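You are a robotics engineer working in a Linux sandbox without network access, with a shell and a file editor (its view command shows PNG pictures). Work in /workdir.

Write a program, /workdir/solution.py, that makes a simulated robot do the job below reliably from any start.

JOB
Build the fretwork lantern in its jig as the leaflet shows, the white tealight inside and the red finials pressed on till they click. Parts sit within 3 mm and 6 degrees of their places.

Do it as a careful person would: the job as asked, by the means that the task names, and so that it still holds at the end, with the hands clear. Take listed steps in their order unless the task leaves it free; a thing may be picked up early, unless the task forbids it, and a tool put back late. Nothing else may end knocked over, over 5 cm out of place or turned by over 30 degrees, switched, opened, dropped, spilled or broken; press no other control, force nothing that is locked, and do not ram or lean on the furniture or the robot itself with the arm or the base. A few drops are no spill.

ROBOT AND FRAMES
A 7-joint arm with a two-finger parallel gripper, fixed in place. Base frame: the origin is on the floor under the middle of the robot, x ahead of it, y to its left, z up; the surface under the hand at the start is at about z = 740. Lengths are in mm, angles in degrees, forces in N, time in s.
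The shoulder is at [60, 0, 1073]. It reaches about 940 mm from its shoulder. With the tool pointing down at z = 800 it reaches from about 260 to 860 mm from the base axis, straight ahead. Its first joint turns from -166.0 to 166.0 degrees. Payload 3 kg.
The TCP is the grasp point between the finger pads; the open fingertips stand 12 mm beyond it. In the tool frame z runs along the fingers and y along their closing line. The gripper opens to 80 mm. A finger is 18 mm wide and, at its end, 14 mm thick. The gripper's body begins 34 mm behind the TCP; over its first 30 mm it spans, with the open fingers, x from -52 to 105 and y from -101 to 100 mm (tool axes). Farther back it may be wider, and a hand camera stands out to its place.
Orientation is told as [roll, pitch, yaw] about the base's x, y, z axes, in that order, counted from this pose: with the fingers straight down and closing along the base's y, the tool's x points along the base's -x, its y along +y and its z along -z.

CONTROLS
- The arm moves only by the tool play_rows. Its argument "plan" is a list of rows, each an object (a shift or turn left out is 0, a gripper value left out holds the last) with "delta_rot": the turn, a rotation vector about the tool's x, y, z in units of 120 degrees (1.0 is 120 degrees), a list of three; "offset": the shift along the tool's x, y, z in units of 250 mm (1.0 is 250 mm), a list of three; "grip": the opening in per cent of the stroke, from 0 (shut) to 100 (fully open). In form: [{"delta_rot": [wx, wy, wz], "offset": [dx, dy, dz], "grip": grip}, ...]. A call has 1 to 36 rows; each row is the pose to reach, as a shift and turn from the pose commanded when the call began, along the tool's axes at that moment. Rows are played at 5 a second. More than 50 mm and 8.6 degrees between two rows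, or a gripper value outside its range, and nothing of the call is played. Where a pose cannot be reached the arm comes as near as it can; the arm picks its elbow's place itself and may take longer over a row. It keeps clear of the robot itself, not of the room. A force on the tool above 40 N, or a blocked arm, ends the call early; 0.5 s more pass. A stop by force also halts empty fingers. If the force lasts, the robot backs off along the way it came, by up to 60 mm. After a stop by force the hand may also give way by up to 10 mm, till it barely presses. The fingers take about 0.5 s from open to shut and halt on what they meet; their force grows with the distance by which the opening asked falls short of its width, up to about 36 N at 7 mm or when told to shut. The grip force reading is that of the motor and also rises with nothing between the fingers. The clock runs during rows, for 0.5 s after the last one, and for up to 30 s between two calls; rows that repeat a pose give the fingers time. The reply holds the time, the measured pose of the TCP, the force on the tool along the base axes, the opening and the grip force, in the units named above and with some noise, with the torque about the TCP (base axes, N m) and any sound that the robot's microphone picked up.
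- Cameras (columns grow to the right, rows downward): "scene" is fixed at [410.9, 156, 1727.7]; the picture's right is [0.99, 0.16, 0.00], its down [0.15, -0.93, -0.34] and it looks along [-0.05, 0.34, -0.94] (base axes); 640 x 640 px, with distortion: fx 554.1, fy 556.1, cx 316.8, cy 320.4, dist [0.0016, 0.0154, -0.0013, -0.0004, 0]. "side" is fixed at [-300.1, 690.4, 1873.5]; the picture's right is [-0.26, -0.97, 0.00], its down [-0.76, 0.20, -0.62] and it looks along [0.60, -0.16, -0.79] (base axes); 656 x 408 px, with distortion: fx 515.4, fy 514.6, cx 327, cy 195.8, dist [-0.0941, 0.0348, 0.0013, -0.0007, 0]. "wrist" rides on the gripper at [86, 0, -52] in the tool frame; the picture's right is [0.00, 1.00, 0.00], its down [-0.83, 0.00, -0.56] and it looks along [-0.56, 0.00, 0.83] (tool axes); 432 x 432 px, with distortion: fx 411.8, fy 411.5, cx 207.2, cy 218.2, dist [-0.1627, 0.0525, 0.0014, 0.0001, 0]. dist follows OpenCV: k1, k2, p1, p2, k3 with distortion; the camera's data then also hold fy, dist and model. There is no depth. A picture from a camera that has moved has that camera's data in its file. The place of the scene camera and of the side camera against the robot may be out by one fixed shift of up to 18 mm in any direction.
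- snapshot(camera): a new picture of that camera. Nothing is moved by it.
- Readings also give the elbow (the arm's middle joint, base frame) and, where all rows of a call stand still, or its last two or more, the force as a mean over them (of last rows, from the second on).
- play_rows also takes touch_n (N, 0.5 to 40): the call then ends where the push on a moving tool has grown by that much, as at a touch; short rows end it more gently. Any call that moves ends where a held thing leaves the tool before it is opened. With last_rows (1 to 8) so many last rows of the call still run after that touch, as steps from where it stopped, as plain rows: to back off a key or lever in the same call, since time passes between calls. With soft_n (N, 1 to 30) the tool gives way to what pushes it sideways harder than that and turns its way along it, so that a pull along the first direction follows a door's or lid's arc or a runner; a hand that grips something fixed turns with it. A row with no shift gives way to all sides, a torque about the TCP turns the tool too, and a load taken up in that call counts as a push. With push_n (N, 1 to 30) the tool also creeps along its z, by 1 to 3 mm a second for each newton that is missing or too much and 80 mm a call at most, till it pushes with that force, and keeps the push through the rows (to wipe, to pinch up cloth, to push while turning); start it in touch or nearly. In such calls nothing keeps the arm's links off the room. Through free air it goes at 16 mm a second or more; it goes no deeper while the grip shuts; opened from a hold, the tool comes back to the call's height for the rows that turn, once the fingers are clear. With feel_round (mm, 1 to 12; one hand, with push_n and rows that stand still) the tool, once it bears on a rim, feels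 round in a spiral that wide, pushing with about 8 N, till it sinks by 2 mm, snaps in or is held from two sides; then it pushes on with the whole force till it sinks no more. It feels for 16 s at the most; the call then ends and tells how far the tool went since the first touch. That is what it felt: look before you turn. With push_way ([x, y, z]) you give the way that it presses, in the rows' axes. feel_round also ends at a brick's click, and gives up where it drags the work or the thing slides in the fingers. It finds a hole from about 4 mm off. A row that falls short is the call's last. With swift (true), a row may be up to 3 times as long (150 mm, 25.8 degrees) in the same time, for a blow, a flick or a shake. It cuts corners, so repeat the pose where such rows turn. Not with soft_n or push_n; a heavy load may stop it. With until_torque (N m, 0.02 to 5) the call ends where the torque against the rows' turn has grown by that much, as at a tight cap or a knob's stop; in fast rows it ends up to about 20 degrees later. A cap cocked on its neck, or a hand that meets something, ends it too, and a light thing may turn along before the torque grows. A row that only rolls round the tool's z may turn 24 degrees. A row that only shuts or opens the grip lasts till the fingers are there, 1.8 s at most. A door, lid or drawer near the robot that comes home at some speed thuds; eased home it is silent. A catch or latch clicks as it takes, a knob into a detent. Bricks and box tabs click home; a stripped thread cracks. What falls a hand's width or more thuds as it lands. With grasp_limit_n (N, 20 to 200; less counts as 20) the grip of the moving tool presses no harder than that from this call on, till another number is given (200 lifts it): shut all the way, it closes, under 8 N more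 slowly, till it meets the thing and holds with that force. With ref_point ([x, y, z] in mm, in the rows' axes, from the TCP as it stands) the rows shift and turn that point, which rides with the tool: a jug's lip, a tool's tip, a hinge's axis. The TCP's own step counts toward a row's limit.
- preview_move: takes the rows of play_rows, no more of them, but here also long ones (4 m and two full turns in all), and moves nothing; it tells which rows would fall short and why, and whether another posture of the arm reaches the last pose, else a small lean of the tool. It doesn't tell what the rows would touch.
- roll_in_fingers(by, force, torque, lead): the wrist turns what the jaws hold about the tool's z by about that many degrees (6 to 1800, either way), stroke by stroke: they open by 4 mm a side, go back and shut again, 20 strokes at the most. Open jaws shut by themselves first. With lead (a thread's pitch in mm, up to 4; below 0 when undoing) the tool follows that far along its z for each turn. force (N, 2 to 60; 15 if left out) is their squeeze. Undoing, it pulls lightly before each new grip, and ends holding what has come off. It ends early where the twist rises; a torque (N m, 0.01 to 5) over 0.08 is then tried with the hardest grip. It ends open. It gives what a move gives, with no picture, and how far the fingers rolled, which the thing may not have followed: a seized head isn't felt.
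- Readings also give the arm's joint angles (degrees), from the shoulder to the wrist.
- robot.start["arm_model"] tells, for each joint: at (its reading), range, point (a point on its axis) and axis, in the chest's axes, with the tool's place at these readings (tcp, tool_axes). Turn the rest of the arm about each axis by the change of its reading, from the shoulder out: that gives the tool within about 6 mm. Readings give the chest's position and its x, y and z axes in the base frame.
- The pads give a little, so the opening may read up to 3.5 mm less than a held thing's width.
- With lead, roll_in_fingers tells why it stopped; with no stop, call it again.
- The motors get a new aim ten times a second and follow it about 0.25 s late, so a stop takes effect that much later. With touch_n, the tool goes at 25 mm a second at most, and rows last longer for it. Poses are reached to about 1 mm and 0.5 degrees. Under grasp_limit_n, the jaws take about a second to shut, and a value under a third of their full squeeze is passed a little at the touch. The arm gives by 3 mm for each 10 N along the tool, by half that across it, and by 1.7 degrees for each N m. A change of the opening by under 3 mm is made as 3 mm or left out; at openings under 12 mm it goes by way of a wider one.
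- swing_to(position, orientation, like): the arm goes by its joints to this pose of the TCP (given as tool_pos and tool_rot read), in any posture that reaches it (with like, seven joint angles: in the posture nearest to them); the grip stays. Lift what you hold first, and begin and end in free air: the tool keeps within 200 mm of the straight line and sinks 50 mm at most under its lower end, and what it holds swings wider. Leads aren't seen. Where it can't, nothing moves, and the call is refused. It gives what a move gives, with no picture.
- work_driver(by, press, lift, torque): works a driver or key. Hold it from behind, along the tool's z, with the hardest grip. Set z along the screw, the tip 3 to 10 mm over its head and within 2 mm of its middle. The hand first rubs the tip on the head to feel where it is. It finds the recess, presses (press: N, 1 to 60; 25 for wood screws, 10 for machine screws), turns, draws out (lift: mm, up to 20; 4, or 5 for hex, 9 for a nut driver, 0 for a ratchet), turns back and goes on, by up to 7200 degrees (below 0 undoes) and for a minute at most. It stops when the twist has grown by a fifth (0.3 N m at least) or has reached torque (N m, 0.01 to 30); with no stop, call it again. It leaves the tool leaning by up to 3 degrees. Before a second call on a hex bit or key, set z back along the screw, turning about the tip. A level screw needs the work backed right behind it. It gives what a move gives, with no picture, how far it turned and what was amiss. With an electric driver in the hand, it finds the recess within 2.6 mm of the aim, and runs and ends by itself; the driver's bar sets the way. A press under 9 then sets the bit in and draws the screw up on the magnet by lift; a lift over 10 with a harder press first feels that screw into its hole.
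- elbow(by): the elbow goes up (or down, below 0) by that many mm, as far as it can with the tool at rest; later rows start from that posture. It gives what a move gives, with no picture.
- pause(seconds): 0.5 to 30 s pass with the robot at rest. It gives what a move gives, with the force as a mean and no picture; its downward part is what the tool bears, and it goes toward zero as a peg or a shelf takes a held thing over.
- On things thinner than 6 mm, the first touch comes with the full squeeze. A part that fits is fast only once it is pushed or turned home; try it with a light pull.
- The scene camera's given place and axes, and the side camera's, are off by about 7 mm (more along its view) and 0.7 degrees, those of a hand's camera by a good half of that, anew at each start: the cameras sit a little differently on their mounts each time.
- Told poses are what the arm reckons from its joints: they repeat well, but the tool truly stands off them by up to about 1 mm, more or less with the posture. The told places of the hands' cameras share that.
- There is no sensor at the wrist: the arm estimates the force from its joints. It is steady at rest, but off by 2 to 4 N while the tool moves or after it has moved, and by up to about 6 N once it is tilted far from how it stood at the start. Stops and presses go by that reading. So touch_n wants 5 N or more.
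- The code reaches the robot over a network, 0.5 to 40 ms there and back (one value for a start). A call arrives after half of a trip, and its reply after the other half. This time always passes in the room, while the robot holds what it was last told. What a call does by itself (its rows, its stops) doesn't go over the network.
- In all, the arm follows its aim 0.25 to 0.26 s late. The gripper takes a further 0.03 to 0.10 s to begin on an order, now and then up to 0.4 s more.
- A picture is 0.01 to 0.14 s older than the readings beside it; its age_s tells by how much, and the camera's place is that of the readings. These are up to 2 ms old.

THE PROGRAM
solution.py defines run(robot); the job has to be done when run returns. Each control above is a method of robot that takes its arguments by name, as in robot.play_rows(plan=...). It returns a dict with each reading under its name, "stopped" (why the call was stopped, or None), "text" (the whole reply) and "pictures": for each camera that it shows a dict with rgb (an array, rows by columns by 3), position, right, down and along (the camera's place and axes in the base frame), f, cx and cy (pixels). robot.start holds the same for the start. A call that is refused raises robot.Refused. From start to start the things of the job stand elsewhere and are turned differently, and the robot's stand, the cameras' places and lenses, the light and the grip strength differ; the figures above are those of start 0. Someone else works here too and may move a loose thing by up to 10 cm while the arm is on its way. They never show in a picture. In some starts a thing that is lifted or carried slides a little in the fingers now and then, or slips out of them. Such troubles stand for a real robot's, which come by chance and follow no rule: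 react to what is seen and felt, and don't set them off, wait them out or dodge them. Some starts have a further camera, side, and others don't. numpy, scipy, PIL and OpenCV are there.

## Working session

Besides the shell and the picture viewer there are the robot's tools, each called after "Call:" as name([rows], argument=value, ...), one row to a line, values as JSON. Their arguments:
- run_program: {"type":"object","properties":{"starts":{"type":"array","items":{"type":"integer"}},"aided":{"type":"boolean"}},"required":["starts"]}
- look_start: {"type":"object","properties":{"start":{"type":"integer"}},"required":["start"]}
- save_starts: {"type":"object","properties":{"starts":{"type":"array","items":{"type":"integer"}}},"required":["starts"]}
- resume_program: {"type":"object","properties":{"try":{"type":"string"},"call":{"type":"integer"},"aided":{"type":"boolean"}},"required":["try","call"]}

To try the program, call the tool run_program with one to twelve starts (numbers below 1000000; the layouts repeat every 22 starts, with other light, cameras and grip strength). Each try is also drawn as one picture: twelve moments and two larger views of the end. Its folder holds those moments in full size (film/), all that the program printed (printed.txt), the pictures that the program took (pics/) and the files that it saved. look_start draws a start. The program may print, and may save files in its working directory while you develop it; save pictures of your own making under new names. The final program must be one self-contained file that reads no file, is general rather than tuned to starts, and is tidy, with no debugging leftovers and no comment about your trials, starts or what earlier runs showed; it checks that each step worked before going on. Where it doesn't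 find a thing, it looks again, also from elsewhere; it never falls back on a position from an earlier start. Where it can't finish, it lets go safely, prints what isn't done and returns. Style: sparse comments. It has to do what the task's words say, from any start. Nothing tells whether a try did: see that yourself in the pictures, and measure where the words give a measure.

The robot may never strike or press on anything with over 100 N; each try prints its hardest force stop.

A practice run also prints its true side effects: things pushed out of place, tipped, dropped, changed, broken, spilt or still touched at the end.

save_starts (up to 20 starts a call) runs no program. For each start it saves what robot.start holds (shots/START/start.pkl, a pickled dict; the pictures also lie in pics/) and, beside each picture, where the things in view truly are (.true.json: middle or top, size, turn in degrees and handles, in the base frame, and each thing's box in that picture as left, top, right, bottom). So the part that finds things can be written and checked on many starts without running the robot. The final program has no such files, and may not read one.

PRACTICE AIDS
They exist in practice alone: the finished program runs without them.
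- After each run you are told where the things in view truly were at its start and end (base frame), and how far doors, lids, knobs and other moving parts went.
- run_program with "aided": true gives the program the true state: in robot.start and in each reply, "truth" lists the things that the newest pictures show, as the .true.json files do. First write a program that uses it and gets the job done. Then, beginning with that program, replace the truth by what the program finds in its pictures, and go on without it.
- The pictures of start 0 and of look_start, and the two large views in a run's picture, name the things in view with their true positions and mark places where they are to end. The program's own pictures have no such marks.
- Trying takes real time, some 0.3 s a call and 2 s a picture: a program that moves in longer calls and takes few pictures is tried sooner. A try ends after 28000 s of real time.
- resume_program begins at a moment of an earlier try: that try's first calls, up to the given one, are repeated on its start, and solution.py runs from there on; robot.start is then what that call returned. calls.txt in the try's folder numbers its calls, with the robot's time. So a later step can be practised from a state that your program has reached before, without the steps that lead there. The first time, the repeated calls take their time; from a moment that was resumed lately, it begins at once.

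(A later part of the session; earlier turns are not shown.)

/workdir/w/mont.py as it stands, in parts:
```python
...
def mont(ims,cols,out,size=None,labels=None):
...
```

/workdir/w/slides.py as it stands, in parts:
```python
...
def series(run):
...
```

```bash
cd /workdir && cat src/60_bench.py src/70_hand.py
```

```text
# ---------------------------------------------------------------- the things on the table

class Part:
    """A part's pose, how far it may be from there, and whether it is built in."""

    def __init__(self, shape, pose, slack):
        self.shape, self.pose, self.slack, self.built = shape, pose, slack, False

    @property
    def middle(self):
        return self.pose(self.shape.middle)

    def boxes(self):
        return [box.placed(self.pose, self.slack) for box in self.shape.boxes]


def resting(shape, spot, spread=0):
    """Poses in which the shape may rest at a spot of the table."""
    if shape is FINIAL:
        return [spot @ Pose(R=Rz(yaw)) @ LYING for yaw in range(0, 360, 15)] + [spot]
    return [spot @ Pose(R=Rz(yaw)) for yaw in (range(-spread, spread + 1, 2) if shape is ROOF else [0])]


def patches(view, mask, level):
    """Oblongs round the mask's patches, taken to lie at that level: middle and turn, and the two sides."""
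    for contour in cv2.findContours(mask.astype(np.uint8), cv2.RETR_EXTERNAL, cv2.CHAIN_APPROX_NONE)[0]:
        middle, sides, yaw = cv2.minAreaRect(view.on_level(contour[:, 0], level)[:, :2].astype(np.float32))
        yield Pose([*middle, level], Rz(yaw)), np.array(sides)


class Bench:
    """Where the jig, the parts and the things to keep clear of are."""

    def __init__(self, view):
        site, match = find_site(view, view.on_level(view.centre, TABLE)[0], 300, range(0, 360, 4))
        share, site = refine(view, SITE, site, site, (15, 15, 15, 0.7, 0.7, 3), (8, 5, 3, 2, 1.5))
        if match < 0.6 or share < 0.4:
            raise Trouble("the jig is not to be seen")
        self.eye = site.inv() @ view.pose
        self.site = self.base = Pose(site.p, Rz(site.yaw)).at_height(TABLE)
        view.pose = self.site @ self.eye
        middle = self.site @ Pose([200, 0, 0])
        share, leaflet = locate(view, LEAFLET, [middle.turned(middle, yaw) for yaw in range(-12, 13, 2)], middle, 200, ON_TABLE)
        if share < 0.4:
            raise Trouble("the leaflet is not to be seen")
        self.leaflet = self.site.inv() @ leaflet
        self.parts, self.others = [], []

    @property
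    def table(self):
        return self.site.p[2]

    def stock(self):
        self.parts = [Part(shape, self.site @ place, 1.0)
                      for shape, places in ((POST, POST_PLACES), (PANEL, PANEL_PLACES)) for place in places]

    def waiting(self, shape):
        return [part for part in self.parts if part.shape is shape and not part.built]

    def fixtures(self):
        return [box.placed(self.site) for box in JIG + RACKS] + [box.placed(self.site @ self.leaflet, 4) for box in LEAFLET_STAND]

    def obstacles(self, without=None):
        return self.fixtures() + self.others + [box for part in self.parts if part is not without for box in part.boxes()]

    def survey(self, view):
        """Finds the loose parts, and the other things that lie about, in a picture of the whole table."""
        view.pose = self.site @ self.eye
        loose = [part for part in self.parts if part.shape in (TEALIGHT, ROOF, FINIAL) and not part.built]
        self.parts = [part for part in self.parts if part not in loose]
        leaflet = self.site @ self.leaflet
        view.cover(leaflet(LEAFLET.boxes[0].corners(6)))
        for box in [box.placed(self.site) for box in JIG + RACKS] + [box for part in self.parts for box in part.boxes()]:
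            view.cover(box.corners(), grow=1)
        masks = colours(view)
        for shape, colour, height, least, most, count in (
                (TEALIGHT, "white", 17, 20, 50, 1), (ROOF, "wood", 10, 105, 155, 1), (FINIAL, "red", 10, 6, 34, 4)):
            spots = [spot.at_height(self.table) for spot, sides in patches(view, masks[colour], self.table + height)
                     if least < sides.min() and sides.max() < most and spot.gap(self.site)[0] < 600]
            for spot in sorted(spots, key=lambda spot: spot.gap(self.site)[0]):
                share, pose = locate(view, shape, resting(shape, spot, 4), spot, 5, ON_TABLE)
                part = Part(shape, pose, 3.0)
                if share > 0.5 and sum(other.shape is shape for other in self.parts) < count:
                    known = [old for old in loose if old.shape is shape and np.linalg.norm(old.middle - part.middle) < 6]
                    self.parts.append(known[0] if known else part)
                    view.cover(pose(np.vstack(shape.pieces)), grow=3)
        rest = cv2.morphologyEx(((masks["wood"] | masks["red"]) & (view.hidden == 0)).astype(np.uint8), cv2.MORPH_OPEN, np.ones((5, 5)))
        self.others = [Box([*-sides / 2 - 2, -20], [*sides / 2 + 2, 5], spot) for spot, sides in patches(view, rest, self.table + 20)]


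# ---------------------------------------------------------------- finding the way

class Mover:
    """Takes the hand from place to place, clear of what the bench knows."""

    def __init__(self, robot):
        self.arm, self.bench = Arm(robot), None
        self.held, self.hold = None, None
        scene = View(robot.start["pictures"]["scene"])
        self.bearing = heading(scene.on_level(scene.centre, TABLE)[0])

    def table_top(self):
        return Box([-1500, -1500, -100], [1500, 1500, 0], Pose([0, 0, self.bench.table if self.bench else TABLE]))

    def judge(self, poses, width, obstacles):
        """Postures for the poses, and what each costs: more in a tight spot, infinite where it can't be taken."""
        p, R = as_arrays(poses)
        tips = clearance(fingers(p, R, width), obstacles)
        body = clearance(carried(BODY, p, R), obstacles + [self.table_top()])
        q, cost = np.zeros((len(p), 7)), np.full(len(p), np.inf)
        free = np.flatnonzero((tips > 0.8) & (body > 2.5))
        if len(free):
            q[free], spare = self.arm.chain.inverse([poses[i] for i in free])
            wrist = clearance(links(self.arm.chain, q[free]), obstacles + [self.table_top()])
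            tight = sum(weight * np.clip(want - got, 0, None) for weight, want, got in (
                (0.4, 25, spare), (1.5, 5, tips[free]), (0.7, 14, body[free]), (0.3, 30, wrist)))
            cost[free] = np.where((spare > 4) & (wrist > 5), tight, np.inf)
        return q, cost

    def way_is_clear(self, path, obstacles):
        p, R = self.arm.chain.forward(path)[:2]
        boxes = BODY + ([box.placed(self.hold) for box in self.held.shape.boxes] if self.held else [])
        return all(clearance(moving, obstacles).min() > 20
                   for moving in (carried(boxes, p, R), fingers(p, R, self.arm.width), links(self.arm.chain, path)))

    def travel(self, goal, like=None, detour=True):
        """Straight up, across by the joints at the lowest height that is clear, and straight down."""
        arm = self.arm
        like = arm.chain.inverse([goal])[0][0] if like is None else like
        obstacles = [self.table_top()] + (self.bench.obstacles(self.held) if self.bench else [])
        for level in min(arm.pose.p[2], goal.p[2]) + np.arange(0, 330, 20):
            ends = [pose.at_height(max(level, pose.p[2])) for pose in (arm.pose, goal)]
            (first, last), spare = arm.chain.inverse(ends, [arm.q, like])
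            if spare.min() > -0.5 and self.way_is_clear(np.linspace(first, last, 60), obstacles):
                break
        else:
            if not detour:
                raise Trouble("there is no clear way")
            self.travel(Pose(Rz(self.bearing) @ vec(480, 0, TABLE + 300), tool(self.bearing)), detour=False)
            return self.travel(goal, like, detour=False)
        clear = level <= arm.pose.p[2] or arm.move(ends[0])
        for q in np.linspace(first, last, 2 + int(np.abs(last - first)[:6].max() // 70))[1:]:
            clear = clear and arm.swing(q)
        if not (clear and arm.move(ends[1], goal)):
            raise Mishap("the hand met something on its way")

    def go_to_best(self, poses, costs, width):
        q, cost = self.judge(poses, width, self.bench.obstacles(self.held))
        cost = cost + costs + 0.01 * np.abs(q - self.arm.q).sum(1)
        if np.isfinite(cost.min()):
            self.travel(poses[cost.argmin()], q[cost.argmin()])
        return np.isfinite(cost.min())

    def view_of(self, point, distance, pitches=(34, 20, 0, -20), yaws=range(0, 360, 30)):
        """Looks at the point, if it can be done, at the first of the pitches that comes easily."""
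        camera = (MOUNT @ Pose([0, 0, distance])).inv()
        poses = [Pose(point, tool(self.bench.site.yaw + yaw, pitch) @ MOUNT.R) @ camera for pitch in pitches for yaw in yaws]
        if self.go_to_best(poses, 3.0 * np.repeat(range(len(pitches)), len(yaws)), self.arm.width):
            return self.arm.look()

    def stand_aside(self, side=1):
        bearing = self.bearing + 52 * side
        if not self.bench:
            self.arm.move(self.arm.pose.at_height(max(self.arm.pose.p[2], TABLE + 320)))
        self.travel(Pose(Rz(bearing) @ vec(530, 0, TABLE + 320), tool(bearing)))

    def calibrate(self):
        """Finds the jig, the camera's mount and the joints' zero errors from views of the jig and the fingers."""
        arm, bench, views = self.arm, self.bench, []
        for yaw, pitch, distance, opening in ((0, 20, 340, 60), (0, -10, 240, 50), (-90, 0, 240, 10), (-60, 40, 220, 40),
                                              (30, 35, 220, 20), (90, 0, 240, 30), (120, 40, 220, 60), (180, 10, 250, 14),
                                              (170, 45, 220, 45)):
            arm.grip(opening)
            view = self.view_of(bench.site([0, 0, 15]), distance, [pitch], [yaw - 20, yaw, yaw + 20])
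            if view:
                view.hidden[:] = 0
                share, view.site = locate(view, BASE_IN_JIG, [bench.site], bench.site, 14 if views else 45, (30, 30, 8, 0.5, 0.5, 3))
                if share > 0.4:
                    views.append(view)
                    bench.site = Pose(view.site.p, Rz(view.site.yaw)).at_height(TABLE)
        if len(views) < 5:
            raise Trouble("the hand's camera does not find the jig")
        arm.mount, arm.joint_error, bench.site, bench.base = adjust(views, bench.site)
        arm.read(arm.reply)
        arm.aim = arm.pose


def pad_edges(width):
    """The edges of the dark pads in the tool's frame."""
    return sum(line([9, s * (width / 2 + 9.45), -2], [9, s * (width / 2 + 9.4), 8.5], s * Y, LIGHTER, 1.0)
               + line([9, s * (width / 2 + 3), 9.5], [9, s * (width / 2 + 7.5), 9.5], Z, LIGHTER, 1.0) for s in (1, -1))


def adjust(views, site):
    """The mount, joint errors, jig and base that explain all views best."""
    spread = np.r_[[5] * 3, [0.5] * 3, [0.15] * 6, 20, 20, 3, 3, 1, 1, 1]

    def model(x):
        jig = site.nudged([*x[12:15], 0, 0, x[15]])
        return MOUNT.nudged(x[:6]), np.r_[0, x[6:12]], jig, jig.nudged([*x[16:18], 0, 0, 0, x[18]])

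    def frames(x):
        mount, error, jig, base = model(x)
        hands = [Arm.corrected(view.told, view.joints, error) for view in views]
        return [(hand @ mount, (jig, base, hand)) for hand in hands]

    def misses(x):
        return np.concatenate([((view.project(places[k](at), camera) - found) * n).sum(1)
                               for view, (camera, places), marks in zip(views, frames(x), traced) for k, at, found, n in marks])

    x = np.zeros(len(spread))
    for stage, reach in enumerate((2.5, 6, 3, 1.5)):
        traced = []
        for view, (camera, places) in zip(views, frames(x)):
            if stage:
                view.pose = camera
            traced.append([])
            for k, edges in enumerate((SCREWS, BASE_MARKS, pad_edges(view.width))[:3 if stage else 2]):
                found, n, ok, _ = trace(view, edges.placed(places[k] if stage else view.site), reach if k == 2 else min(reach, 2.5))
                traced[-1].append((k, edges.at[ok], found[ok], n[ok]))
        x = least_squares(lambda x: np.r_[soften(misses(x), 4 if stage == 0 else reach / 4), 1.5 * x / spread], x, method="lm").x
    return model(x)
```

```bash
cd /workdir && cat src/80_job.py; cat dev/debug.py
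```

```text
# ---------------------------------------------------------------- grasps

class Grasp:
    """A pose of the tool, the opening to come with, the width to expect, and a cost.

    With the tool aside of the part, one finger sweeps the part in. It is let go by the drop above its place.
    """

    def __init__(self, centred, width, play, cost, aside=0, drop=0):
        self.centred, self.pose, self.drop = centred, centred + aside * centred.R[:, 1], drop
        self.width, self.opening, self.cost = width, width + 2 * (play + abs(aside)), cost


def over(point, yaw, pitch, floor, roll=0, reach=0):
    """The tool straight over the point, its fingers, which reach so far to each side, just touching the floor's height."""
    R = tool(yaw, pitch, roll)
    return Pose([point[0], point[1], floor + np.abs(R[2]) @ (9, reach, 12)], R)


def grasps(part):
    pose, middle = part.pose, part.middle
    if part.shape is TEALIGHT:
        return [Grasp(over(middle, yaw, pitch, pose.p[2] + 6.5), 38, 6, 0.3 * abs(pitch), drop=2)
                for yaw in range(0, 360, 10) for pitch in (0, 15, 28, 38, 47, -15, -26)]
    if part.shape is POST:
        return [Grasp(over(pose.p, pose.yaw + yaw, 0, pose.p[2] + POST_HEIGHT - 18), 20, 5, 0) for yaw in (0, 90, 180, 270)]
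    if part.shape is PANEL:
        return [Grasp(over(pose([x, 0, 0]), pose.yaw + yaw, pitch, pose.p[2] + 82), 4, 7, 0.2 * abs(x) + 0.5 * abs(pitch), drop=0.4 * abs(pitch))
                for yaw in (0, 180) for x in (0, 12, -12, 24, -24) for pitch in (0, 8, -8, 16, 24, 32)]
    if part.shape is ROOF:
        return [Grasp(over(middle, pose.yaw + yaw, pitch, pose.p[2] + ROOF_THICK + 2.5), 46.5, 5,
                      0.5 * abs(pitch) + 0.2 * abs(wrap(yaw - 45, 90))) for yaw in range(0, 360, 15) for pitch in (0, 15, -15, 28)]
    if pose.R[2, 2] > 0.9:
        return [Grasp(over(pose.p, yaw, pitch, pose.p[2] + 1.3), 19.5, 4, 0.1 * abs(pitch + 25), drop=2)
                for yaw in range(0, 360, 20) for pitch in (-25, 0, 20)]
    return [Grasp(over(pose([0, 0, 11]), heading(pose.R[:, 2]), pitch, pose.p[2] - 8.5), 19.5, 5, 0.2 * abs(pitch - 40), drop=6)
            for pitch in (40, 45, 32, 25)]


def loose_grasps(part):
    """Any way to take a finial that is good enough to lay it down elsewhere."""
    axis, floor = heading(part.pose.R[:, 2]), part.middle[2] - 8.5
    if part.pose.R[2, 2] > 0.9:
        return grasps(part)
    found = []
    for yaw in range(0, 360, 10):
        skew = abs(wrap(yaw, 180))
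        width, centre = np.interp(skew, (0, 30, 45, 90), (19.5, 24, 25.5, 25)), np.interp(skew, (0, 90), (9, 12.5))
        cost = np.interp(skew, (0, 15, 45, 75, 90), (0, 4, 25, 16, 8))
        for pitch in (0, 12, 24, 34, 44, -12, -22):
            for roll, rise, aside in ((0, 0, 0), (0, 3.5, 0), (7, 0, 0), (-7, 0, 0), (0, 1, 12), (0, 1, -12)):
                pose = over(part.pose([0, 0, centre]), axis + yaw, pitch, floor + rise, roll, width / 2 + 17)
                found.append(Grasp(pose, width, 3, cost + 0.15 * abs(pitch) + abs(roll) + rise + 0.7 * abs(aside), aside))
    return found


# ---------------------------------------------------------------- the job

class Builder(Mover):

    def survey(self):
        self.stand_aside()
        self.bench.survey(self.arm.overview())

    def begin(self):
        self.stand_aside()
        view = self.arm.overview()
        self.bench = Bench(view)
        self.bench.stock()
        self.bench.survey(view)
        self.calibrate()
        self.bench.stock()
        self.survey()

    def spot(self, part, view):
        """Takes the part's pose afresh from a close view."""
        spot = Pose(part.middle).at_height(self.bench.table)
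        if part.shape is FINIAL:
            guesses = resting(FINIAL, spot)
        else:
            guesses = [part.pose.turned(spot, yaw) for yaw in ((-3, 0, 3) if part.shape is ROOF else [0])]
        racked = part.shape in (POST, PANEL)
        spread = np.multiply(ON_TABLE, (1, 1, 1, 1, 1, 0 if part.shape is TEALIGHT else 0.1 if racked else 1)) + 0.01
        share, pose = locate(view, part.shape, guesses, Pose(part.middle), 3 if racked else 12, spread)
        note("spot", part, share, pose)
        if share < (0.3 if racked else 0.55):
            raise Mishap(f"the {part.shape.name} is not where it was")
        part.pose, part.slack = pose, 0.5

    def rank(self, options, obstacles):
        """The easiest few of the grasps that can be made, each with its cost and posture."""
        options, ranked = sorted(options, key=lambda grasp: grasp.cost), []
        for i in range(0, len(options), 200):
            batch = options[i:i + 200]
            if len(ranked) == 10 and ranked[-1][0] < batch[0].cost + 5:
                break
            q, cost = self.judge([grasp.pose for grasp in batch], [grasp.opening for grasp in batch], obstacles)
            cost += [grasp.cost for grasp in batch] + 0.01 * np.abs(q - self.arm.q).sum(1)
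            ranked = sorted(ranked + [item for item in zip(cost, batch, q) if np.isfinite(item[0])], key=lambda item: item[0])[:10]
        return ranked

    def choose(self, part, options, goals):
        """The easiest grasp that also serves for one of the goals. Gives it with its posture, the goal, and that posture."""
        obstacles = self.bench.obstacles(part)
        pairs = [(*item, goal) for item in self.rank(options, obstacles) for goal in goals]
        if pairs:
            cost, grasp, q, goal = zip(*pairs)
            q_goal, total = self.judge([place @ part.pose.inv() @ way.centred + way.drop * Z for way, place in zip(grasp, goal)],
                                       [way.width + 10 for way in grasp], obstacles)
            total += cost + 0.015 * np.abs(q_goal - q).sum(1)
            best = total.argmin()
            if np.isfinite(total[best]):
                return grasp[best], q[best], goal[best], q_goal[best]

    def pick(self, part, ways, goals):
        """Takes the part up. Gives the goal that suits the grasp and its posture, or None if there is no way."""
        arm, looked = self.arm, False
        rise = Z * (140 if part.shape is ROOF else 65)
        for _ in range(5):
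            plan = self.choose(part, ways(part), goals)
            if not plan:
                return None
            grasp, q, goal, q_goal = plan
            if looked and np.all(np.less(arm.pose.gap(grasp.pose + rise), (20, 20))):
                break
            self.travel(grasp.pose + rise, q)
            arm.grip(max(grasp.opening, 44) if part.shape is FINIAL else grasp.opening)
            self.spot(part, arm.look())
            looked = True
        else:
            raise Mishap(f"the {part.shape.name} does not stay put")
        arm.move(grasp.pose + rise, grip=grasp.opening, rest=1)
        if not arm.move(grasp.pose, step=5, touch_n=7):
            raise Mishap(f"the fingers met something beside the {part.shape.name}")
        arm.settle(grasp.pose)
        self.hold = grasp.centred.inv() @ part.pose + grasp.pose.inv()(arm.pose.p) * vec(-1, 0, -1)
        width = arm.grip(0, 20 if part.shape is TEALIGHT else 200)
        note("grip", part, width, grasp)
        if not -(7 if part.shape is FINIAL else 3.5) < width - grasp.width < 3:
            raise Mishap(f"the {part.shape.name} is not between the fingers")
        self.held, self.grasp, self.gripped = part, grasp, width
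        self.gripped_view = arm.look()
        note("hold", part, 1, self.hold)
        arm.move(grasp.pose + 40 * Z, step=15)
        return goal, q_goal

    def check_hold(self):
        """Makes sure that the part is still held, and sees how it sits in the fingers."""
        part, view = self.held, self.arm.look()
        if self.arm.width < 0.5 * self.gripped:
            raise Mishap(f"the {part.shape.name} slipped out of the fingers")
        pads, expected = view.hand @ Pose(R=turn(90 * X)), view.hand @ self.hold
        share, pose = locate(view, part.shape, [expected.turned(pads, angle) for angle in range(-21, 22, 3)], pads, 12, (3, 3, 0.2, 0.2, 0.2, 3))
        note("hold", part, share, view.hand.inv() @ pose)
        far, round_by = expected.gap(pose)
        if share > 0.5 and (far > 2.5 or round_by > 5):
            pass

    def lower(self, goal, depth, tip):
        """Lowers the held part by the depth into its place. Gives how far short of it the part stops."""
        arm = self.arm
        arm.move(goal + (depth + 3) * Z, step=20)
        arm.settle(goal + (depth + 3) * Z, tip)
        note("entry", self.held, arm.pose(tip) - (goal + (depth + 3) * Z)(tip))
        steps = ((max(depth - 7, 4), 2), (4, 5), (-1.5, 2))
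        all(arm.move(goal + height * Z, step=step, touch_n=7) for height, step in (steps if depth > 13 else steps[2:]))
        note("lowered", self.held, arm.pose.p - goal.p)
        return arm.pose.p[2] - goal.p[2]

    def release(self, play=5):
        arm, part = self.arm, self.held
        part.pose, self.held = arm.pose @ self.hold, None
        arm.grip(arm.width + 2 * play)
        arm.move(arm.pose + 65 * Z, step=20)

    def build_in(self, part, goals, depth, foot=0.0):
        """Takes the part to one of the goals, which it enters by the depth. False if there is no way to take it."""
        plan = self.pick(part, grasps, goals)
        if not plan:
            return False
        goal, q = plan
        self.check_hold()
        self.travel(goal @ self.hold.inv() + (depth + 12) * Z, q)
        self.check_hold()
        short = self.lower(goal @ self.hold.inv() + self.grasp.drop * Z, depth - self.grasp.drop, self.hold([0, 0, foot]))
        if short > 3:
            raise Trouble(f"the {part.shape.name} does not go in")
        self.arm.look()
        note("hold", part, 1, self.hold)
        self.release()
        part.pose, part.built = goal, True
        self.arm.look()
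        return True

    def places(self, offset, yaws):
        return [self.bench.base @ Pose(offset, Rz(yaw)) for yaw in yaws]

    def set_tealight(self):
        part, = self.bench.waiting(TEALIGHT)
        self.build_in(part, self.places([0, 0, RECESS], range(0, 360, 30)), BASE_TOP - RECESS)

    def read_grooves(self, post):
        """Turns the post's pose so that its grooves face +x and +y."""
        view = self.view_of(post.pose([0, 0, POST_HEIGHT]), 160, [34])
        post.pose = locate(view, PEG, [post.pose], post.pose + POST_HEIGHT * Z, 4, (5, 5, 0.01, 0.01, 0.01, 0.01))[1]
        spots = [[(Rz(yaw) @ vec(x, y, POST_HEIGHT)) for x in (7, 8.5) for y in ys] for ys in ((-2, 0, 2), (6, 7, 8)) for yaw in (0, 90, 180, 270)]
        rgb = np.log(view.sample(view.project(post.pose(spots))) + 4)
        odd = np.abs((rgb[:4] - np.median(rgb[4:], axis=(0, 1))) @ np.array([[3, -3, 0], [0.3, 0.3, 0]]).T).sum(2).mean(1)
        note("grooves", post, odd)
        post.pose = post.pose @ Pose(R=Rz(90 * (odd + np.roll(odd, -1)).argmax()))

    def set_posts(self):
        posts = self.bench.waiting(POST)
        for post in posts:
            self.read_grooves(post)
        for post, k in zip(posts[::-1], (1, 0, 2, 3)[-len(posts):]):
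            i, j = CORNERS[k]
            self.free_finials()
            self.build_in(post, self.places([i * SPAN, j * SPAN, BASE_TOP], [90 * k]), 17, -17)

    def set_panels(self):
        panels = self.bench.waiting(PANEL)
        for panel, yaw in zip(panels[::-1], (-90, 0, 180, 90)[-len(panels):]):
            self.build_in(panel, self.places(Rz(yaw) @ vec(SPAN, 0, BASE_TOP), [yaw + 90, yaw - 90]), POST_HEIGHT)

    def set_roof(self):
        self.survey()
        part, = self.bench.waiting(ROOF)
        self.build_in(part, self.places([0, 0, BASE_TOP + POST_HEIGHT], (0, 90, 180, 270)), PEG_TOP - POST_HEIGHT)

    def lay_aside(self, part):
        """Moves a finial to a free spot where it can be taken the right way. False if there is no way."""
        bench = self.bench
        obstacles = bench.obstacles(part) + [LANTERN.placed(bench.base)]
        spots = [bench.site @ Pose([x, y, 0]) for x in (-140, -175, -210) for y in range(-240, 241, 40)]
        room = clearance(carried([Box([-14, -14, 0], [14, 14, 20])], *as_arrays(spots)), obstacles)
        laid = [Part(FINIAL, spot @ Pose(R=Rz(yaw)) @ LYING, 0) for spot, gap in zip(spots, room) if gap > 25 for yaw in range(0, 360, 45)]
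        cost = self.judge([grasps(finial)[0].pose for finial in laid], 45, obstacles)[1] if laid else []
        cost += 0.02 * np.array([np.linalg.norm(finial.middle - part.middle) for finial in laid])
        plan = self.pick(part, loose_grasps, [laid[i].pose for i in np.argsort(cost)[:16] if np.isfinite(cost[i])])
        if plan:
            goal, q = plan
            self.travel(goal @ self.hold.inv() + 25 * Z, q)
            self.arm.move(goal @ self.hold.inv() + 0.3 * Z, step=4, touch_n=7)
            self.release(3)
            part.pose, part.slack = goal, 3.0
        return bool(plan)

    def free_finials(self):
        """Takes away the finials that the finished lantern would shut in."""
        bench = self.bench
        for part in bench.waiting(FINIAL):
            later = bench.fixtures() + bench.others + [LANTERN.placed(bench.base)]
            if not any(cost < 25 for cost, *_ in self.rank(loose_grasps(part), later)):
                note("shut in", part, bench.site.inv()(part.middle))
                self.lay_aside(part)

    def set_finials(self):
        self.survey()
        for i, j in CORNERS[sum(part.built for part in self.bench.parts if part.shape is FINIAL):]:
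            goals = self.places([i * SPAN, j * SPAN, BASE_TOP + POST_HEIGHT + ROOF_THICK], range(0, 360, 15))
            for _ in range(3):
                part = next((part for part in self.bench.waiting(FINIAL) if self.build_in(part, goals, 12)), None)
                if part:
                    self.press(part)
                    break
                if not any(self.lay_aside(part) for part in self.bench.waiting(FINIAL)):
                    raise Trouble("no finial can be reached")

    def press(self, part):
        arm = self.arm
        seated = part.pose([0, 0, 25 + 12])
        arm.grip(0)
        self.go_to_best([Pose(seated + 10 * Z, tool(self.bench.site.yaw + yaw)) for yaw in range(0, 360, 45)], 0, 0)
        above = arm.aim
        for force in (19, 26, 33):
            arm.move(above + -28 * Z, step=1, touch_n=force)
            note("press", part, arm.reply.get("heard"), arm.pose.p - seated)
            if arm.reply.get("heard"):
                break
            arm.move(above)
        arm.move(above + 55 * Z)
        arm.look()

    def let_go(self):
        arm = self.arm
        note("let go", self.held)
        self.held = None
        arm.grip(min(arm.width + 10, 80))
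        arm.move(arm.pose + 70 * Z, step=20)

    def persist(self, step):
        for attempt in range(6):
            try:
                if attempt:
                    self.survey()
                return step()
            except Mishap as mishap:
                note("MISHAP", None, str(mishap))
                self.arm.look()
                self.let_go()
        raise Trouble("it went wrong too often")


def run(robot):
    builder = Builder(robot)
    builder.begin()
    for step in (builder.set_tealight, builder.set_posts, builder.set_panels, builder.set_roof, builder.set_finials):
        builder.persist(step)
    builder.stand_aside()


# ---- dev only
import pickle, time, traceback
np.set_printoptions(suppress=True, precision=2, linewidth=220)
LOG = []; B = [None]; T0 = time.time(); OUT = open('notes.txt', 'w')
def say(*a):
    print(*a, file=OUT, flush=True)
def _truth(part, near):
    t = [x for x in (LAST[0] or []) if part.shape.name in x['name']]
    return min(t, key=lambda x: np.linalg.norm(np.array(x['centre']) - near), default=None)
LAST = [None]
def rel(a, b):
    d = a.inv() @ b
    return np.r_[d.p, turn_of(d.R)]
def note(what, part=None, *a):
    b = B[0]; arm = b.arm; s = f"{arm.reply['clock']:6.1f} #{len(LOG)-1} {what} {part.shape.name if part else ''}"
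    if LOG: LOG[-1].setdefault('notes', []).append((what, part.shape.name if part else None, [(x.p, x.R) if isinstance(x, Pose) else x for x in a if not isinstance(x, Grasp)], (part.pose.p, part.pose.R) if part else None))
    if what == 'spot':
        t = _truth(part, a[1](part.shape.middle))
        say(s, f'{a[0]:.2f}', 'moved', a[1].p - part.pose.p, np.round(part.pose.gap(a[1])[1], 1), 'site', b.bench.site.inv()(a[1].p), ('true', np.array(t['centre']) - a[1](part.shape.middle)) if t else '')
    elif what == 'hold':
        d = a[1] @ b.hold.inv(); t = _truth(part, arm.pose.p)
        say(s, f'{a[0]:.2f}', 'shift', d.p, turn_of(d.R), 'w', arm.width, ('true', arm.pose.inv()(t['centre']).round(1), t['tilt']) if t else '')
    elif what == 'grip':
        say(s, a[0], 'F', arm.reply['grasp_force'], arm.force, 'err', rel(a[1].pose, arm.pose), 'rot', np.round(arm.reply['tool_rot']), 'q', arm.q.round())
    else:
        say(s, *a, 'z', round(arm.pose.p[2], 1), 'F', arm.force, 'STOP' if arm.stopped else '')
_look, _over, _read = Arm.look, Arm.overview, Arm.read
def look(self):
    rep = self.robot.snapshot(camera='wrist'); LAST[0] = rep.get('truth')
    class R: snapshot = staticmethod(lambda camera: rep)
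    robot, self.robot = self.robot, R
    try: v = _look(self)
    finally: self.robot = robot
    b = B[0]
    LOG.append(dict(pic=rep['pictures']['wrist'], truth=rep.get('truth'), cam=(v.pose.p, v.pose.R), hand=(v.hand.p, v.hand.R), told=(v.told.p, v.told.R), joints=v.joints, width=self.width, hidden=v.hidden.copy(),
                    held=b.held.shape.name if b.held else None, hold=(b.hold.p, b.hold.R) if b.held else None, clock=self.reply['clock']))
    return v
def overview(self, camera='scene'):
    rep = self.robot.snapshot(camera=camera); LAST[0] = rep.get('truth')
    LOG.append(dict(pic=rep['pictures'][camera], truth=rep.get('truth'), scene=True, clock=self.reply['clock']))
    return View(rep['pictures'][camera])
KEYS = {'heard', 'mean force', "joints allow a turn about the tool's z of", 'stopped', 'text', 'clock', 'tool_pos', 'tool_rot', 'contact_force', 'wrist_torque', 'width', 'grasp_force', 'joint angles', 'elbow', 'chest position', 'chest axes', 'pictures', 'arm_model', 'truth'}
def read(self, reply):
    _read(self, reply)
    extra = {k: v for k, v in reply.items() if k not in KEYS and not k.startswith('stopped in')}
    if extra or reply.get('heard') or (self.stopped and 'as much as was asked' not in str(self.stopped)): say(f"{reply['clock']:6.1f}    >>", str(self.stopped)[:90], extra, reply.get('heard'), 'z', round(self.pose.p[2], 1), 'F', self.force, 'w', self.width)
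Arm.look, Arm.overview, Arm.read = look, overview, read
_init, _cal = Mover.__init__, Mover.calibrate
def init(self, robot):
    B[0] = self; _init(self, robot)
def calibrate(self):
    _cal(self); say('mount', rel(MOUNT, self.arm.mount), 'je', self.arm.joint_error, 'site', self.bench.site.p, round(self.bench.site.yaw, 2), 'base', rel(self.bench.site, self.bench.base))
Mover.__init__, Mover.calibrate = init, calibrate
_run = run
def run(robot):
    try: _run(robot)
    except Exception: say(traceback.format_exc()); print(traceback.format_exc()[-600:])
    b = B[0]
    print('clock', b.arm.reply['clock'], 'real', round(time.time() - T0))
    pickle.dump(dict(log=LOG, site=(b.bench.site.p, b.bench.site.R) if b.bench else None, base=(b.bench.base.p, b.bench.base.R) if b.bench else None), open('log.pkl', 'wb'))
```

```bash
cd /workdir && cat w/env.py w/show.py w/slides.py w/t2.py w/dry.py w/mont.py; ls runs; nproc; free -g
```

```text
import glob,pickle,sys,os
import numpy as np
np.set_printoptions(suppress=True,precision=2,linewidth=180)
for _f in sorted(glob.glob('/workdir/src/*.py')): exec(compile(open(_f).read(),_f,'exec'))
from mont import mont
def ortho(v,o,ex,ey,w,h,res,grid=0):
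    A,B=np.meshgrid(np.arange(-w,w+1e-6,res),np.arange(-h,h+1e-6,res))
    uv=v.project(np.array(o,float)+A[...,None]*ex+B[...,None]*ey).astype(np.float32)
    im=cv2.remap(v.rgb,uv[...,0],uv[...,1],cv2.INTER_CUBIC)
    if grid:
        g=(np.abs((A+grid/2)%grid-grid/2)<res/2+1e-6)&(np.abs((B+grid/2)%grid-grid/2)<res*2.5)|(np.abs((B+grid/2)%grid-grid/2)<res/2+1e-6)&(np.abs((A+grid/2)%grid-grid/2)<res*2.5)
        im[g]=(0,255,255)
    return im
def note(*a): pass
from env import *
SH={s.name:s for s in (TEALIGHT,POST,PANEL,ROOF,FINIAL)}
def load(run):
    D=pickle.load(open(sorted(glob.glob(f'/workdir/runs/{run}*/log.pkl'))[0],'rb')); V=[]
    for l in D['log']:
        v=View(l['pic']); v.l=l
        if 'cam' in l: v.pose=Pose(*l['cam']); v.hand=Pose(*l['hand']); v.hidden=l['hidden']; v.width=l['width']
        V.append(v)
    return D,V
def dots(im,v,pts,col,k):
    for u in v.project(pts): cv2.circle(im,tuple(np.rint((u+.5)*k-.5).astype(int).tolist()),1,col,-1)
def draw(v,size):
    k=size/v.rgb.shape[0]; im=cv2.resize(v.rgb,(size,size),interpolation=cv2.INTER_CUBIC)
    for what,name,a,pp in v.l.get('notes',[]):
        if what in('spot','hold','check') and len(a)>1:
            P=Pose(*a[1]); P=v.hand@P if what=='hold' else P
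            dots(im,v,P(SH[name].edges(v,P).at[::2]),(0,255,255),k)
    return im
if __name__=='__main__':
    D,V=load(sys.argv[1]); idx=list(eval(sys.argv[2])); size=int(sys.argv[4])
    mont([draw(V[i],size) for i in idx],int(sys.argv[3]),'/workdir/w/a.png',None,idx)
from show import *
def tpose(t,name):
    return np.array(t['centre']),t['tilt'],t['yaw']
def series(run):
    D,V=load(run); out=[]; cur=[]
    for i,v in enumerate(V):
        if v.l.get('held') and v.l.get('truth'):
            n=v.l['held']; t=[x for x in v.l['truth'] if n in x['name']]
            t=min(t,key=lambda x:np.linalg.norm(np.array(x['centre'])-v.hand.p),default=None)
            if t: cur.append((i,n,v.hand.inv()(t['centre']),t['tilt'],v.width,v.l['clock']))
        elif cur: out.append(cur); cur=[]
    if cur: out.append(cur)
    return D,V,out
if __name__=='__main__':
  for run in sys.argv[1:]:
    run=os.path.basename(run)+'/'; D,V,out=series(run[:-1]+'/../'+run[:-1]); print('==',run,len(out))
    for c in out:
        d=[x[2]-c[0][2] for x in c]
        if max(np.abs(x).max() for x in d)>1.9 or (c[0][1]!='finial' and max(x[3] for x in c)>1) or (c[0][1]=='finial' and 2<c[-1][3]<88):
            print('  ',c[0][1],'#',c[0][0],' | '.join(f"{x.round(0).astype(int).tolist()} t{y[3]}" + (f" w{y[4]}" if abs(y[4]-c[0][4])>.6 else '') for x,y in zip(d[1:],c[1:])))
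from slides import *
ims=[];lab=[]
for run in ('014_start2','014_start3','014_start0'):
    D,V,S=series(run)
    for c in [c for c in S if c[0][1]=='finial' and len(c)>2][-4:]+[c for c in S if c[0][1]=='roof']:
        for x in (c[1],c[2]):
            v=V[x[0]]; k=2; im=cv2.resize(v.rgb[292:432,140:280],None,fx=k,fy=k,interpolation=cv2.INTER_CUBIC)
            im=(255*(im/255.)**.6).astype(np.uint8)
            P=v.hand@Pose(*v.l['hold'])
            pts=np.vstack([circle([0,0,0],9.7,0).at,circle([0,0,0],4,0,12).at]) if x[1]=='finial' else np.vstack([circle([0,0,30],22,0).at,circle([0,0,30],16,0).at])
            for u in v.project(P(pts)): cv2.circle(im,tuple(np.rint((u-(140,292)+.5)*k-.5).astype(int).tolist()),1,(0,255,255),-1)
            ims.append(im); lab.append(f"{x[0]} t{x[3]}")
mont(ims[:24],6,'w/a.png',None,lab)
from env import *
from sites import site_of
from lay import truth
import time
EV=[]
def note(*a): pass
class Rb: pass
class FakeArm(Arm):
    def __init__(s,st):
        s.chain=Chain(st); s.q=np.array(st['joint angles']); p,R=s.chain.forward(s.q)[:2]; s.pose=s.aim=Pose(p[0],R[0]); s.width=80; s.stopped=None; s.reply={'heard':'snap'}; s.expect=None
    def move(s,*path,grip=None,**o):
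        for g in path:
            q,sp=s.chain.inverse([g],s.q)
            if sp[0]<-.5: EV.append('UNREACH')
            s.q=q[0]; s.pose=s.aim=g
        if grip is not None: s.width=grip
        return True
    def settle(s,*a): pass
    def swing(s,like): s.q=like; p,R=s.chain.forward(like)[:2]; s.pose=s.aim=Pose(p[0],R[0]); return True
    def grip(s,o,limit=0): s.width=max(o,s.expect) if o==0 and s.expect else o; return s.width
    def look(s): return None
class Dry(Builder):
    def survey(s): s.stand_aside()
    def spot(s,part,view): part.slack=0.5
    def check_hold(s): pass
    def read_grooves(s,p): p.pose=p.pose@Pose(R=Rz(90*np.random.randint(4)))
    def choose(s,part,*a):
        r=Builder.choose(s,part,*a)
        if r: s.arm.expect=r[0].width; s.last=r[0]
        return r
    def lay_aside(s,part):
        xy=s.bench.site.inv()(part.middle); r=Builder.lay_aside(s,part)
        n=sum(p.built for p in s.bench.parts)
        EV.append(f"[{n}:({xy[0]:.0f},{xy[1]:.0f})"+(f" c{s.last.cost:.0f}]" if r else " NO]")); return r
    def press(s,part): s.arm.expect=None; Builder.press(s,part)
    def build_in(s,part,*a):
        r=Builder.build_in(s,part,*a)
        if not r and part.shape is not FINIAL: EV.append('NOWAY '+part.shape.name)
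        return r
def make(s,jitter=None):
    st=pickle.load(open(f'shots/{s}/start.pkl','rb')); v=View(st['pictures']['scene']); T=site_of(s)
    b=Bench(v); b.site=b.base=T; b.stock(); b.survey(v)
    b.parts=b.parts[:8]
    for x in truth(s):
        c=x['centre']
        if x['name']=='white tealight': b.parts.append(Part(TEALIGHT,Pose([c[0],c[1],740]),3))
        if x['name']=='lantern roof': b.parts.append(Part(ROOF,Pose([c[0],c[1],740],Rz(x['yaw'])),3))
    b0=Bench(View(st['pictures']['scene'])); b0.site=b0.base=T; b0.stock(); b0.survey(View(st['pictures']['scene'])); b.parts+=b0.waiting(FINIAL)
    if s==20: b.others=[o for o in b.others if np.linalg.norm(o.pose.p-b.waiting(ROOF)[0].middle)>100]
    r=Rb(); r.start=st; m=Dry(r); m.arm=FakeArm(st); m.bench=b; return m
if __name__=='__main__':
  for s in eval(sys.argv[1]):
    m=make(s); EV.clear(); t0=time.time()
    try:
        for f in (m.set_tealight,m.set_posts,m.set_panels,m.set_roof,m.set_finials): f()
    except Trouble as e: EV.append('TROUBLE '+str(e))
    print(s,sum(p.built for p in m.bench.parts),' '.join(EV),round(time.time()-t0),flush=True)
import sys,pickle,cv2,numpy as np
def mont(ims,cols,out,size=None,labels=None):
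    r=[]
    for i,im in enumerate(ims):
        im=np.ascontiguousarray(im)
        if size: im=cv2.resize(im,(size,size),interpolation=cv2.INTER_CUBIC)
        if labels: cv2.putText(im,str(labels[i]),(4,18),0,.6,(255,255,0),2)
        r.append(im)
    while len(r)%cols: r.append(np.zeros_like(r[0]))
    cv2.imwrite(out,np.vstack([np.hstack(r[i:i+cols]) for i in range(0,len(r),cols)])[:,:,::-1])
if __name__=='__main__':
    L=pickle.load(open(sys.argv[1],'rb')); idx=eval(sys.argv[2])
    mont([L[i]['pic']['rgb'] for i in idx],int(sys.argv[3]),'w/a.png',int(sys.argv[4]),[f"{i} {L[i]['tag']}" for i in idx])
003_start1
004_start1
005_start1
005_start4
005_start7
006_start7
007_start7
008_start18
009_start1
010_start14
011_start0
011_start12
011_start14
011_start21
011_start4
011_start6
012_start14
013_start0
014_start0
014_start2
014_start3
014_start5
014_start6
014_start7
014_start8
014_start9
2
               total        used        free      shared  buff/cache   available
Mem:               3           0           3           0           0           3
Swap:              0           0           0
```

View /workdir/start0/pics/000_scene.png

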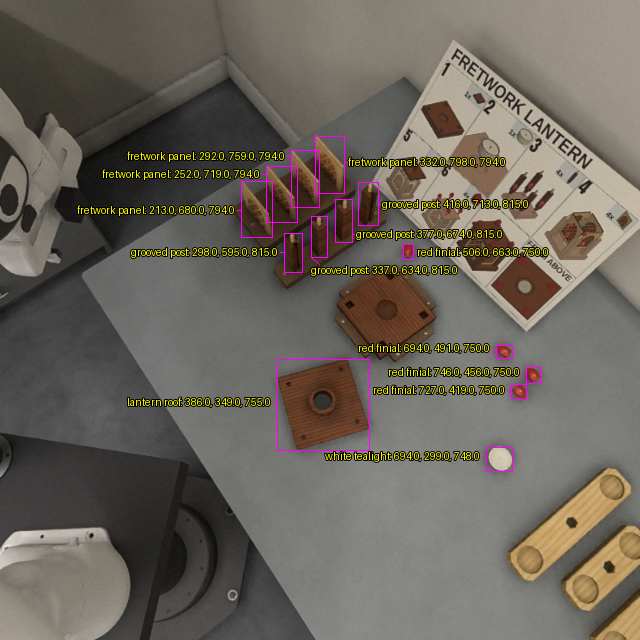

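View /workdir/runs/014_start0/film.png

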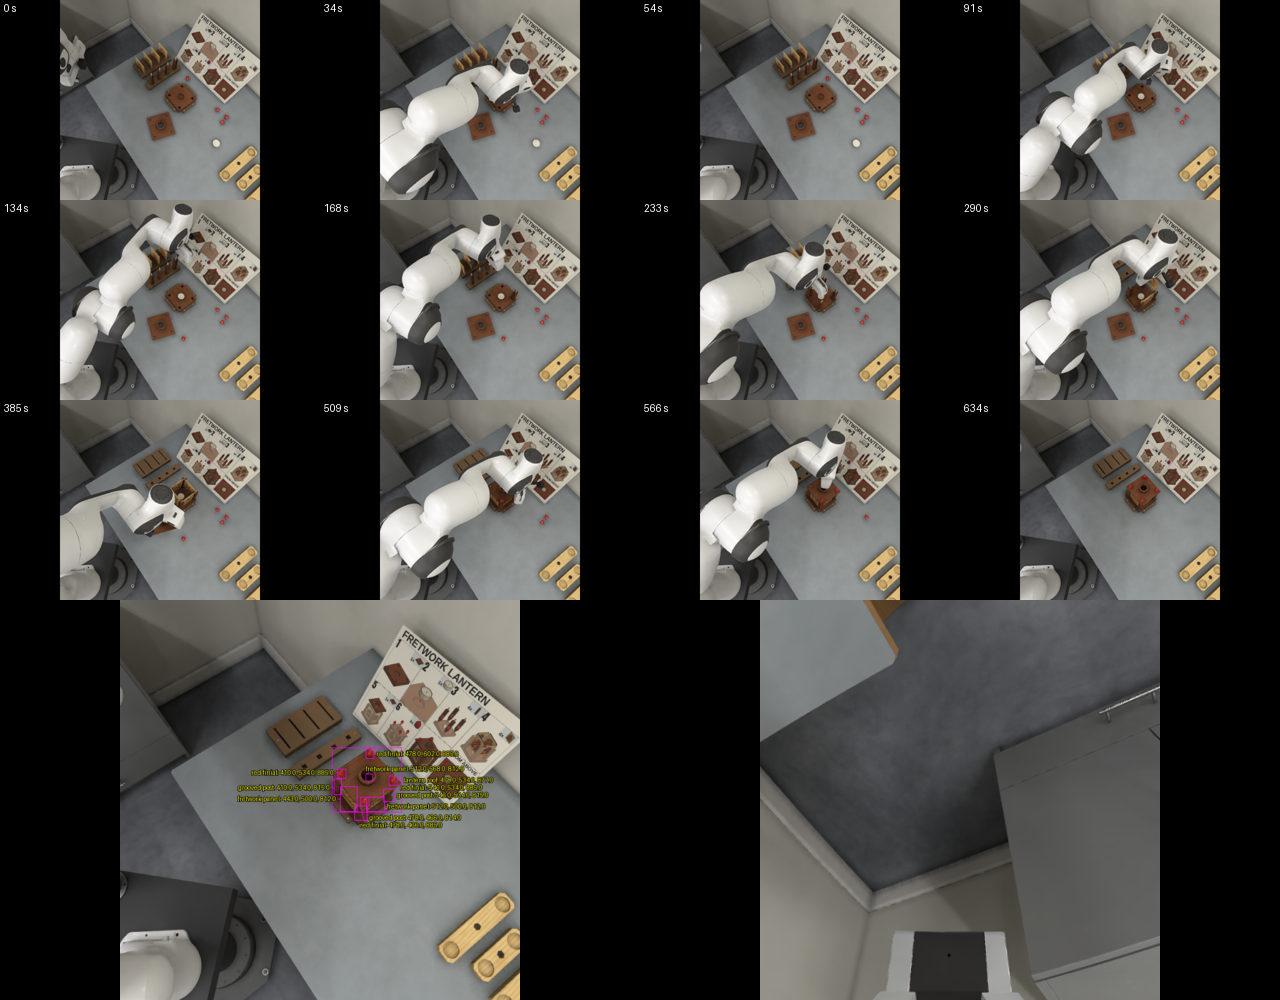

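```bash
cd /workdir && python3 w/slides.py runs/014_* runs/011_*; grep -h -E "MISHAP|Trouble|let go" runs/014_*/notes.txt | cut -c1-200
```

```text
== 014_start0/ 18
== 014_start2/ 17
   finial # 105 [0, 1, 1] t105 | [0, 1, 0] t15
== 014_start3/ 17
== 014_start5/ 18
== 014_start6/ 8
   tealight # 15 [0, 1, 0] t0 | [2, 0, 5] t2 | [1, 0, 5] t0
   post # 25 [0, 0, 26] t0 w6.0 | [0, 0, 26] t0 w6.0
   panel # 64 [0, 0, 13] t0 | [0, 0, 13] t0
== 014_start7/ 9
   post # 31 [0, 0, 1] t0 | [1, 2, 0] t0 | [1, 2, 0] t0
   post # 43 [0, 0, 1] t0 | [2, 0, 1] t0 | [1, 0, 0] t0
   panel # 61 [0, -1, 1] t0 | [1, -1, 1] t1 | [0, -1, 3] t0
   panel # 67 [0, 0, 0] t0 | [-1, 0, 4] t0
== 014_start8/ 7
   post # 22 [-1, 1, 1] t0 | [1, 2, 1] t0 | [1, 2, 0] t0
   panel # 52 [0, 0, 11] t1 | [0, 0, 12] t1
== 014_start9/ 7
   tealight # 12 [0, 0, 0] t0 | [0, 0, 5] t0 | [0, 0, 4] t0
   post # 24 [1, 0, 1] t0 | [0, 3, 1] t0 | [1, 3, 1] t0
   post # 36 [0, 0, 1] t0 | [3, 0, 1] t0 | [2, 0, 0] t0
   panel # 48 [0, -1, 0] t1 | [1, 1, 5] t0
== 011_start0/ 0
== 011_start12/ 14
   tealight # 12 [0, 0, 0] t8
   post # 21 [0, -1, 0] t2
   post # 33 [0, 0, 0] t2
   panel # 37 [-1, 0, -1] t4
   panel # 41 [0, 0, 0] t4
   panel # 45 [0, 1, -1] t3
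   panel # 49 [0, 0, 0] t4
   finial # 59 [0, 0, 0] t7
   finial # 77 [0, -1, 0] t4
    raise Trouble(f"the {part.shape.name} does not go in")
<run_path>.Trouble: the finial does not go in
  79.5 #11 MISHAP  the tealight is not between the fingers z 761.2 F [-2.3 -0.9  1.2] 
  79.5 #12 let go  z 761.2 F [-2.3 -0.9  1.2] 
 137.3 #26 MISHAP  the post slipped out of the fingers z 895.4 F [ 0.1 -0.5  0.4] 
 137.3 #27 let go post z 895.4 F [ 0.1 -0.5  0.4] 
    raise Trouble(f"the {part.shape.name} does not go in")
<run_path>.Trouble: the panel does not go in
 107.2 #21 MISHAP  the finial is not between the fingers z 752.7 F [-0.7  0.4  1.8] 
 107.2 #22 let go  z 752.7 F [-0.7  0.4  1.8] 
    raise Trouble(f"the {part.shape.name} does not go in")
<run_path>.Trouble: the panel does not go in
    raise Trouble(f"the {part.shape.name} does not go in")
<run_path>.Trouble: the panel does not go in
    raise Trouble(f"the {part.shape.name} does not go in")
<run_path>.Trouble: the panel does not go inTraceback (most recent call last):
  File "/workdir/w/slides.py", line 16, in <module>
    run=os.path.basename(run)+'/'; D,V,out=series(run[:-1]+'/../'+run[:-1]); print('==',run,len(out))
                                           ~~~~~~^^^^^^^^^^^^^^^^^^^^^^^^^^
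  File "/workdir/w/slides.py", line 5, in series
    D,V=load(run); out=[]; cur=[]
        ~~~~^^^^^
  File "/workdir/w/show.py", line 4, in load
    D=pickle.load(open(sorted(glob.glob(f'/workdir/runs/{run}*/log.pkl'))[0],'rb')); V=[]
EOFError: Ran out of input
```

```bash
cd /workdir && cat > w/t2.py <<'E'
from slides import *
ims=[];lab=[]
D,V,S=series('014_start0')
seen={}
for c in S:
    n=c[0][1]
    if len(c)<3: continue
    if seen.get(n,0)>=(2 if n in('panel','post') else 1): continue
    seen[n]=seen.get(n,0)+1
    for x in c[:4]:
        v=V[x[0]]; im=v.rgb.copy()
        ims.append(im); lab.append(f"{x[0]} {n}")
    while len(ims)%4: ims.append(ims[-1]*0); lab.append('')
mont(ims[:28],8,'w/a.png',240,lab)
E
python3 w/t2.py
```

```text
(no output)
```

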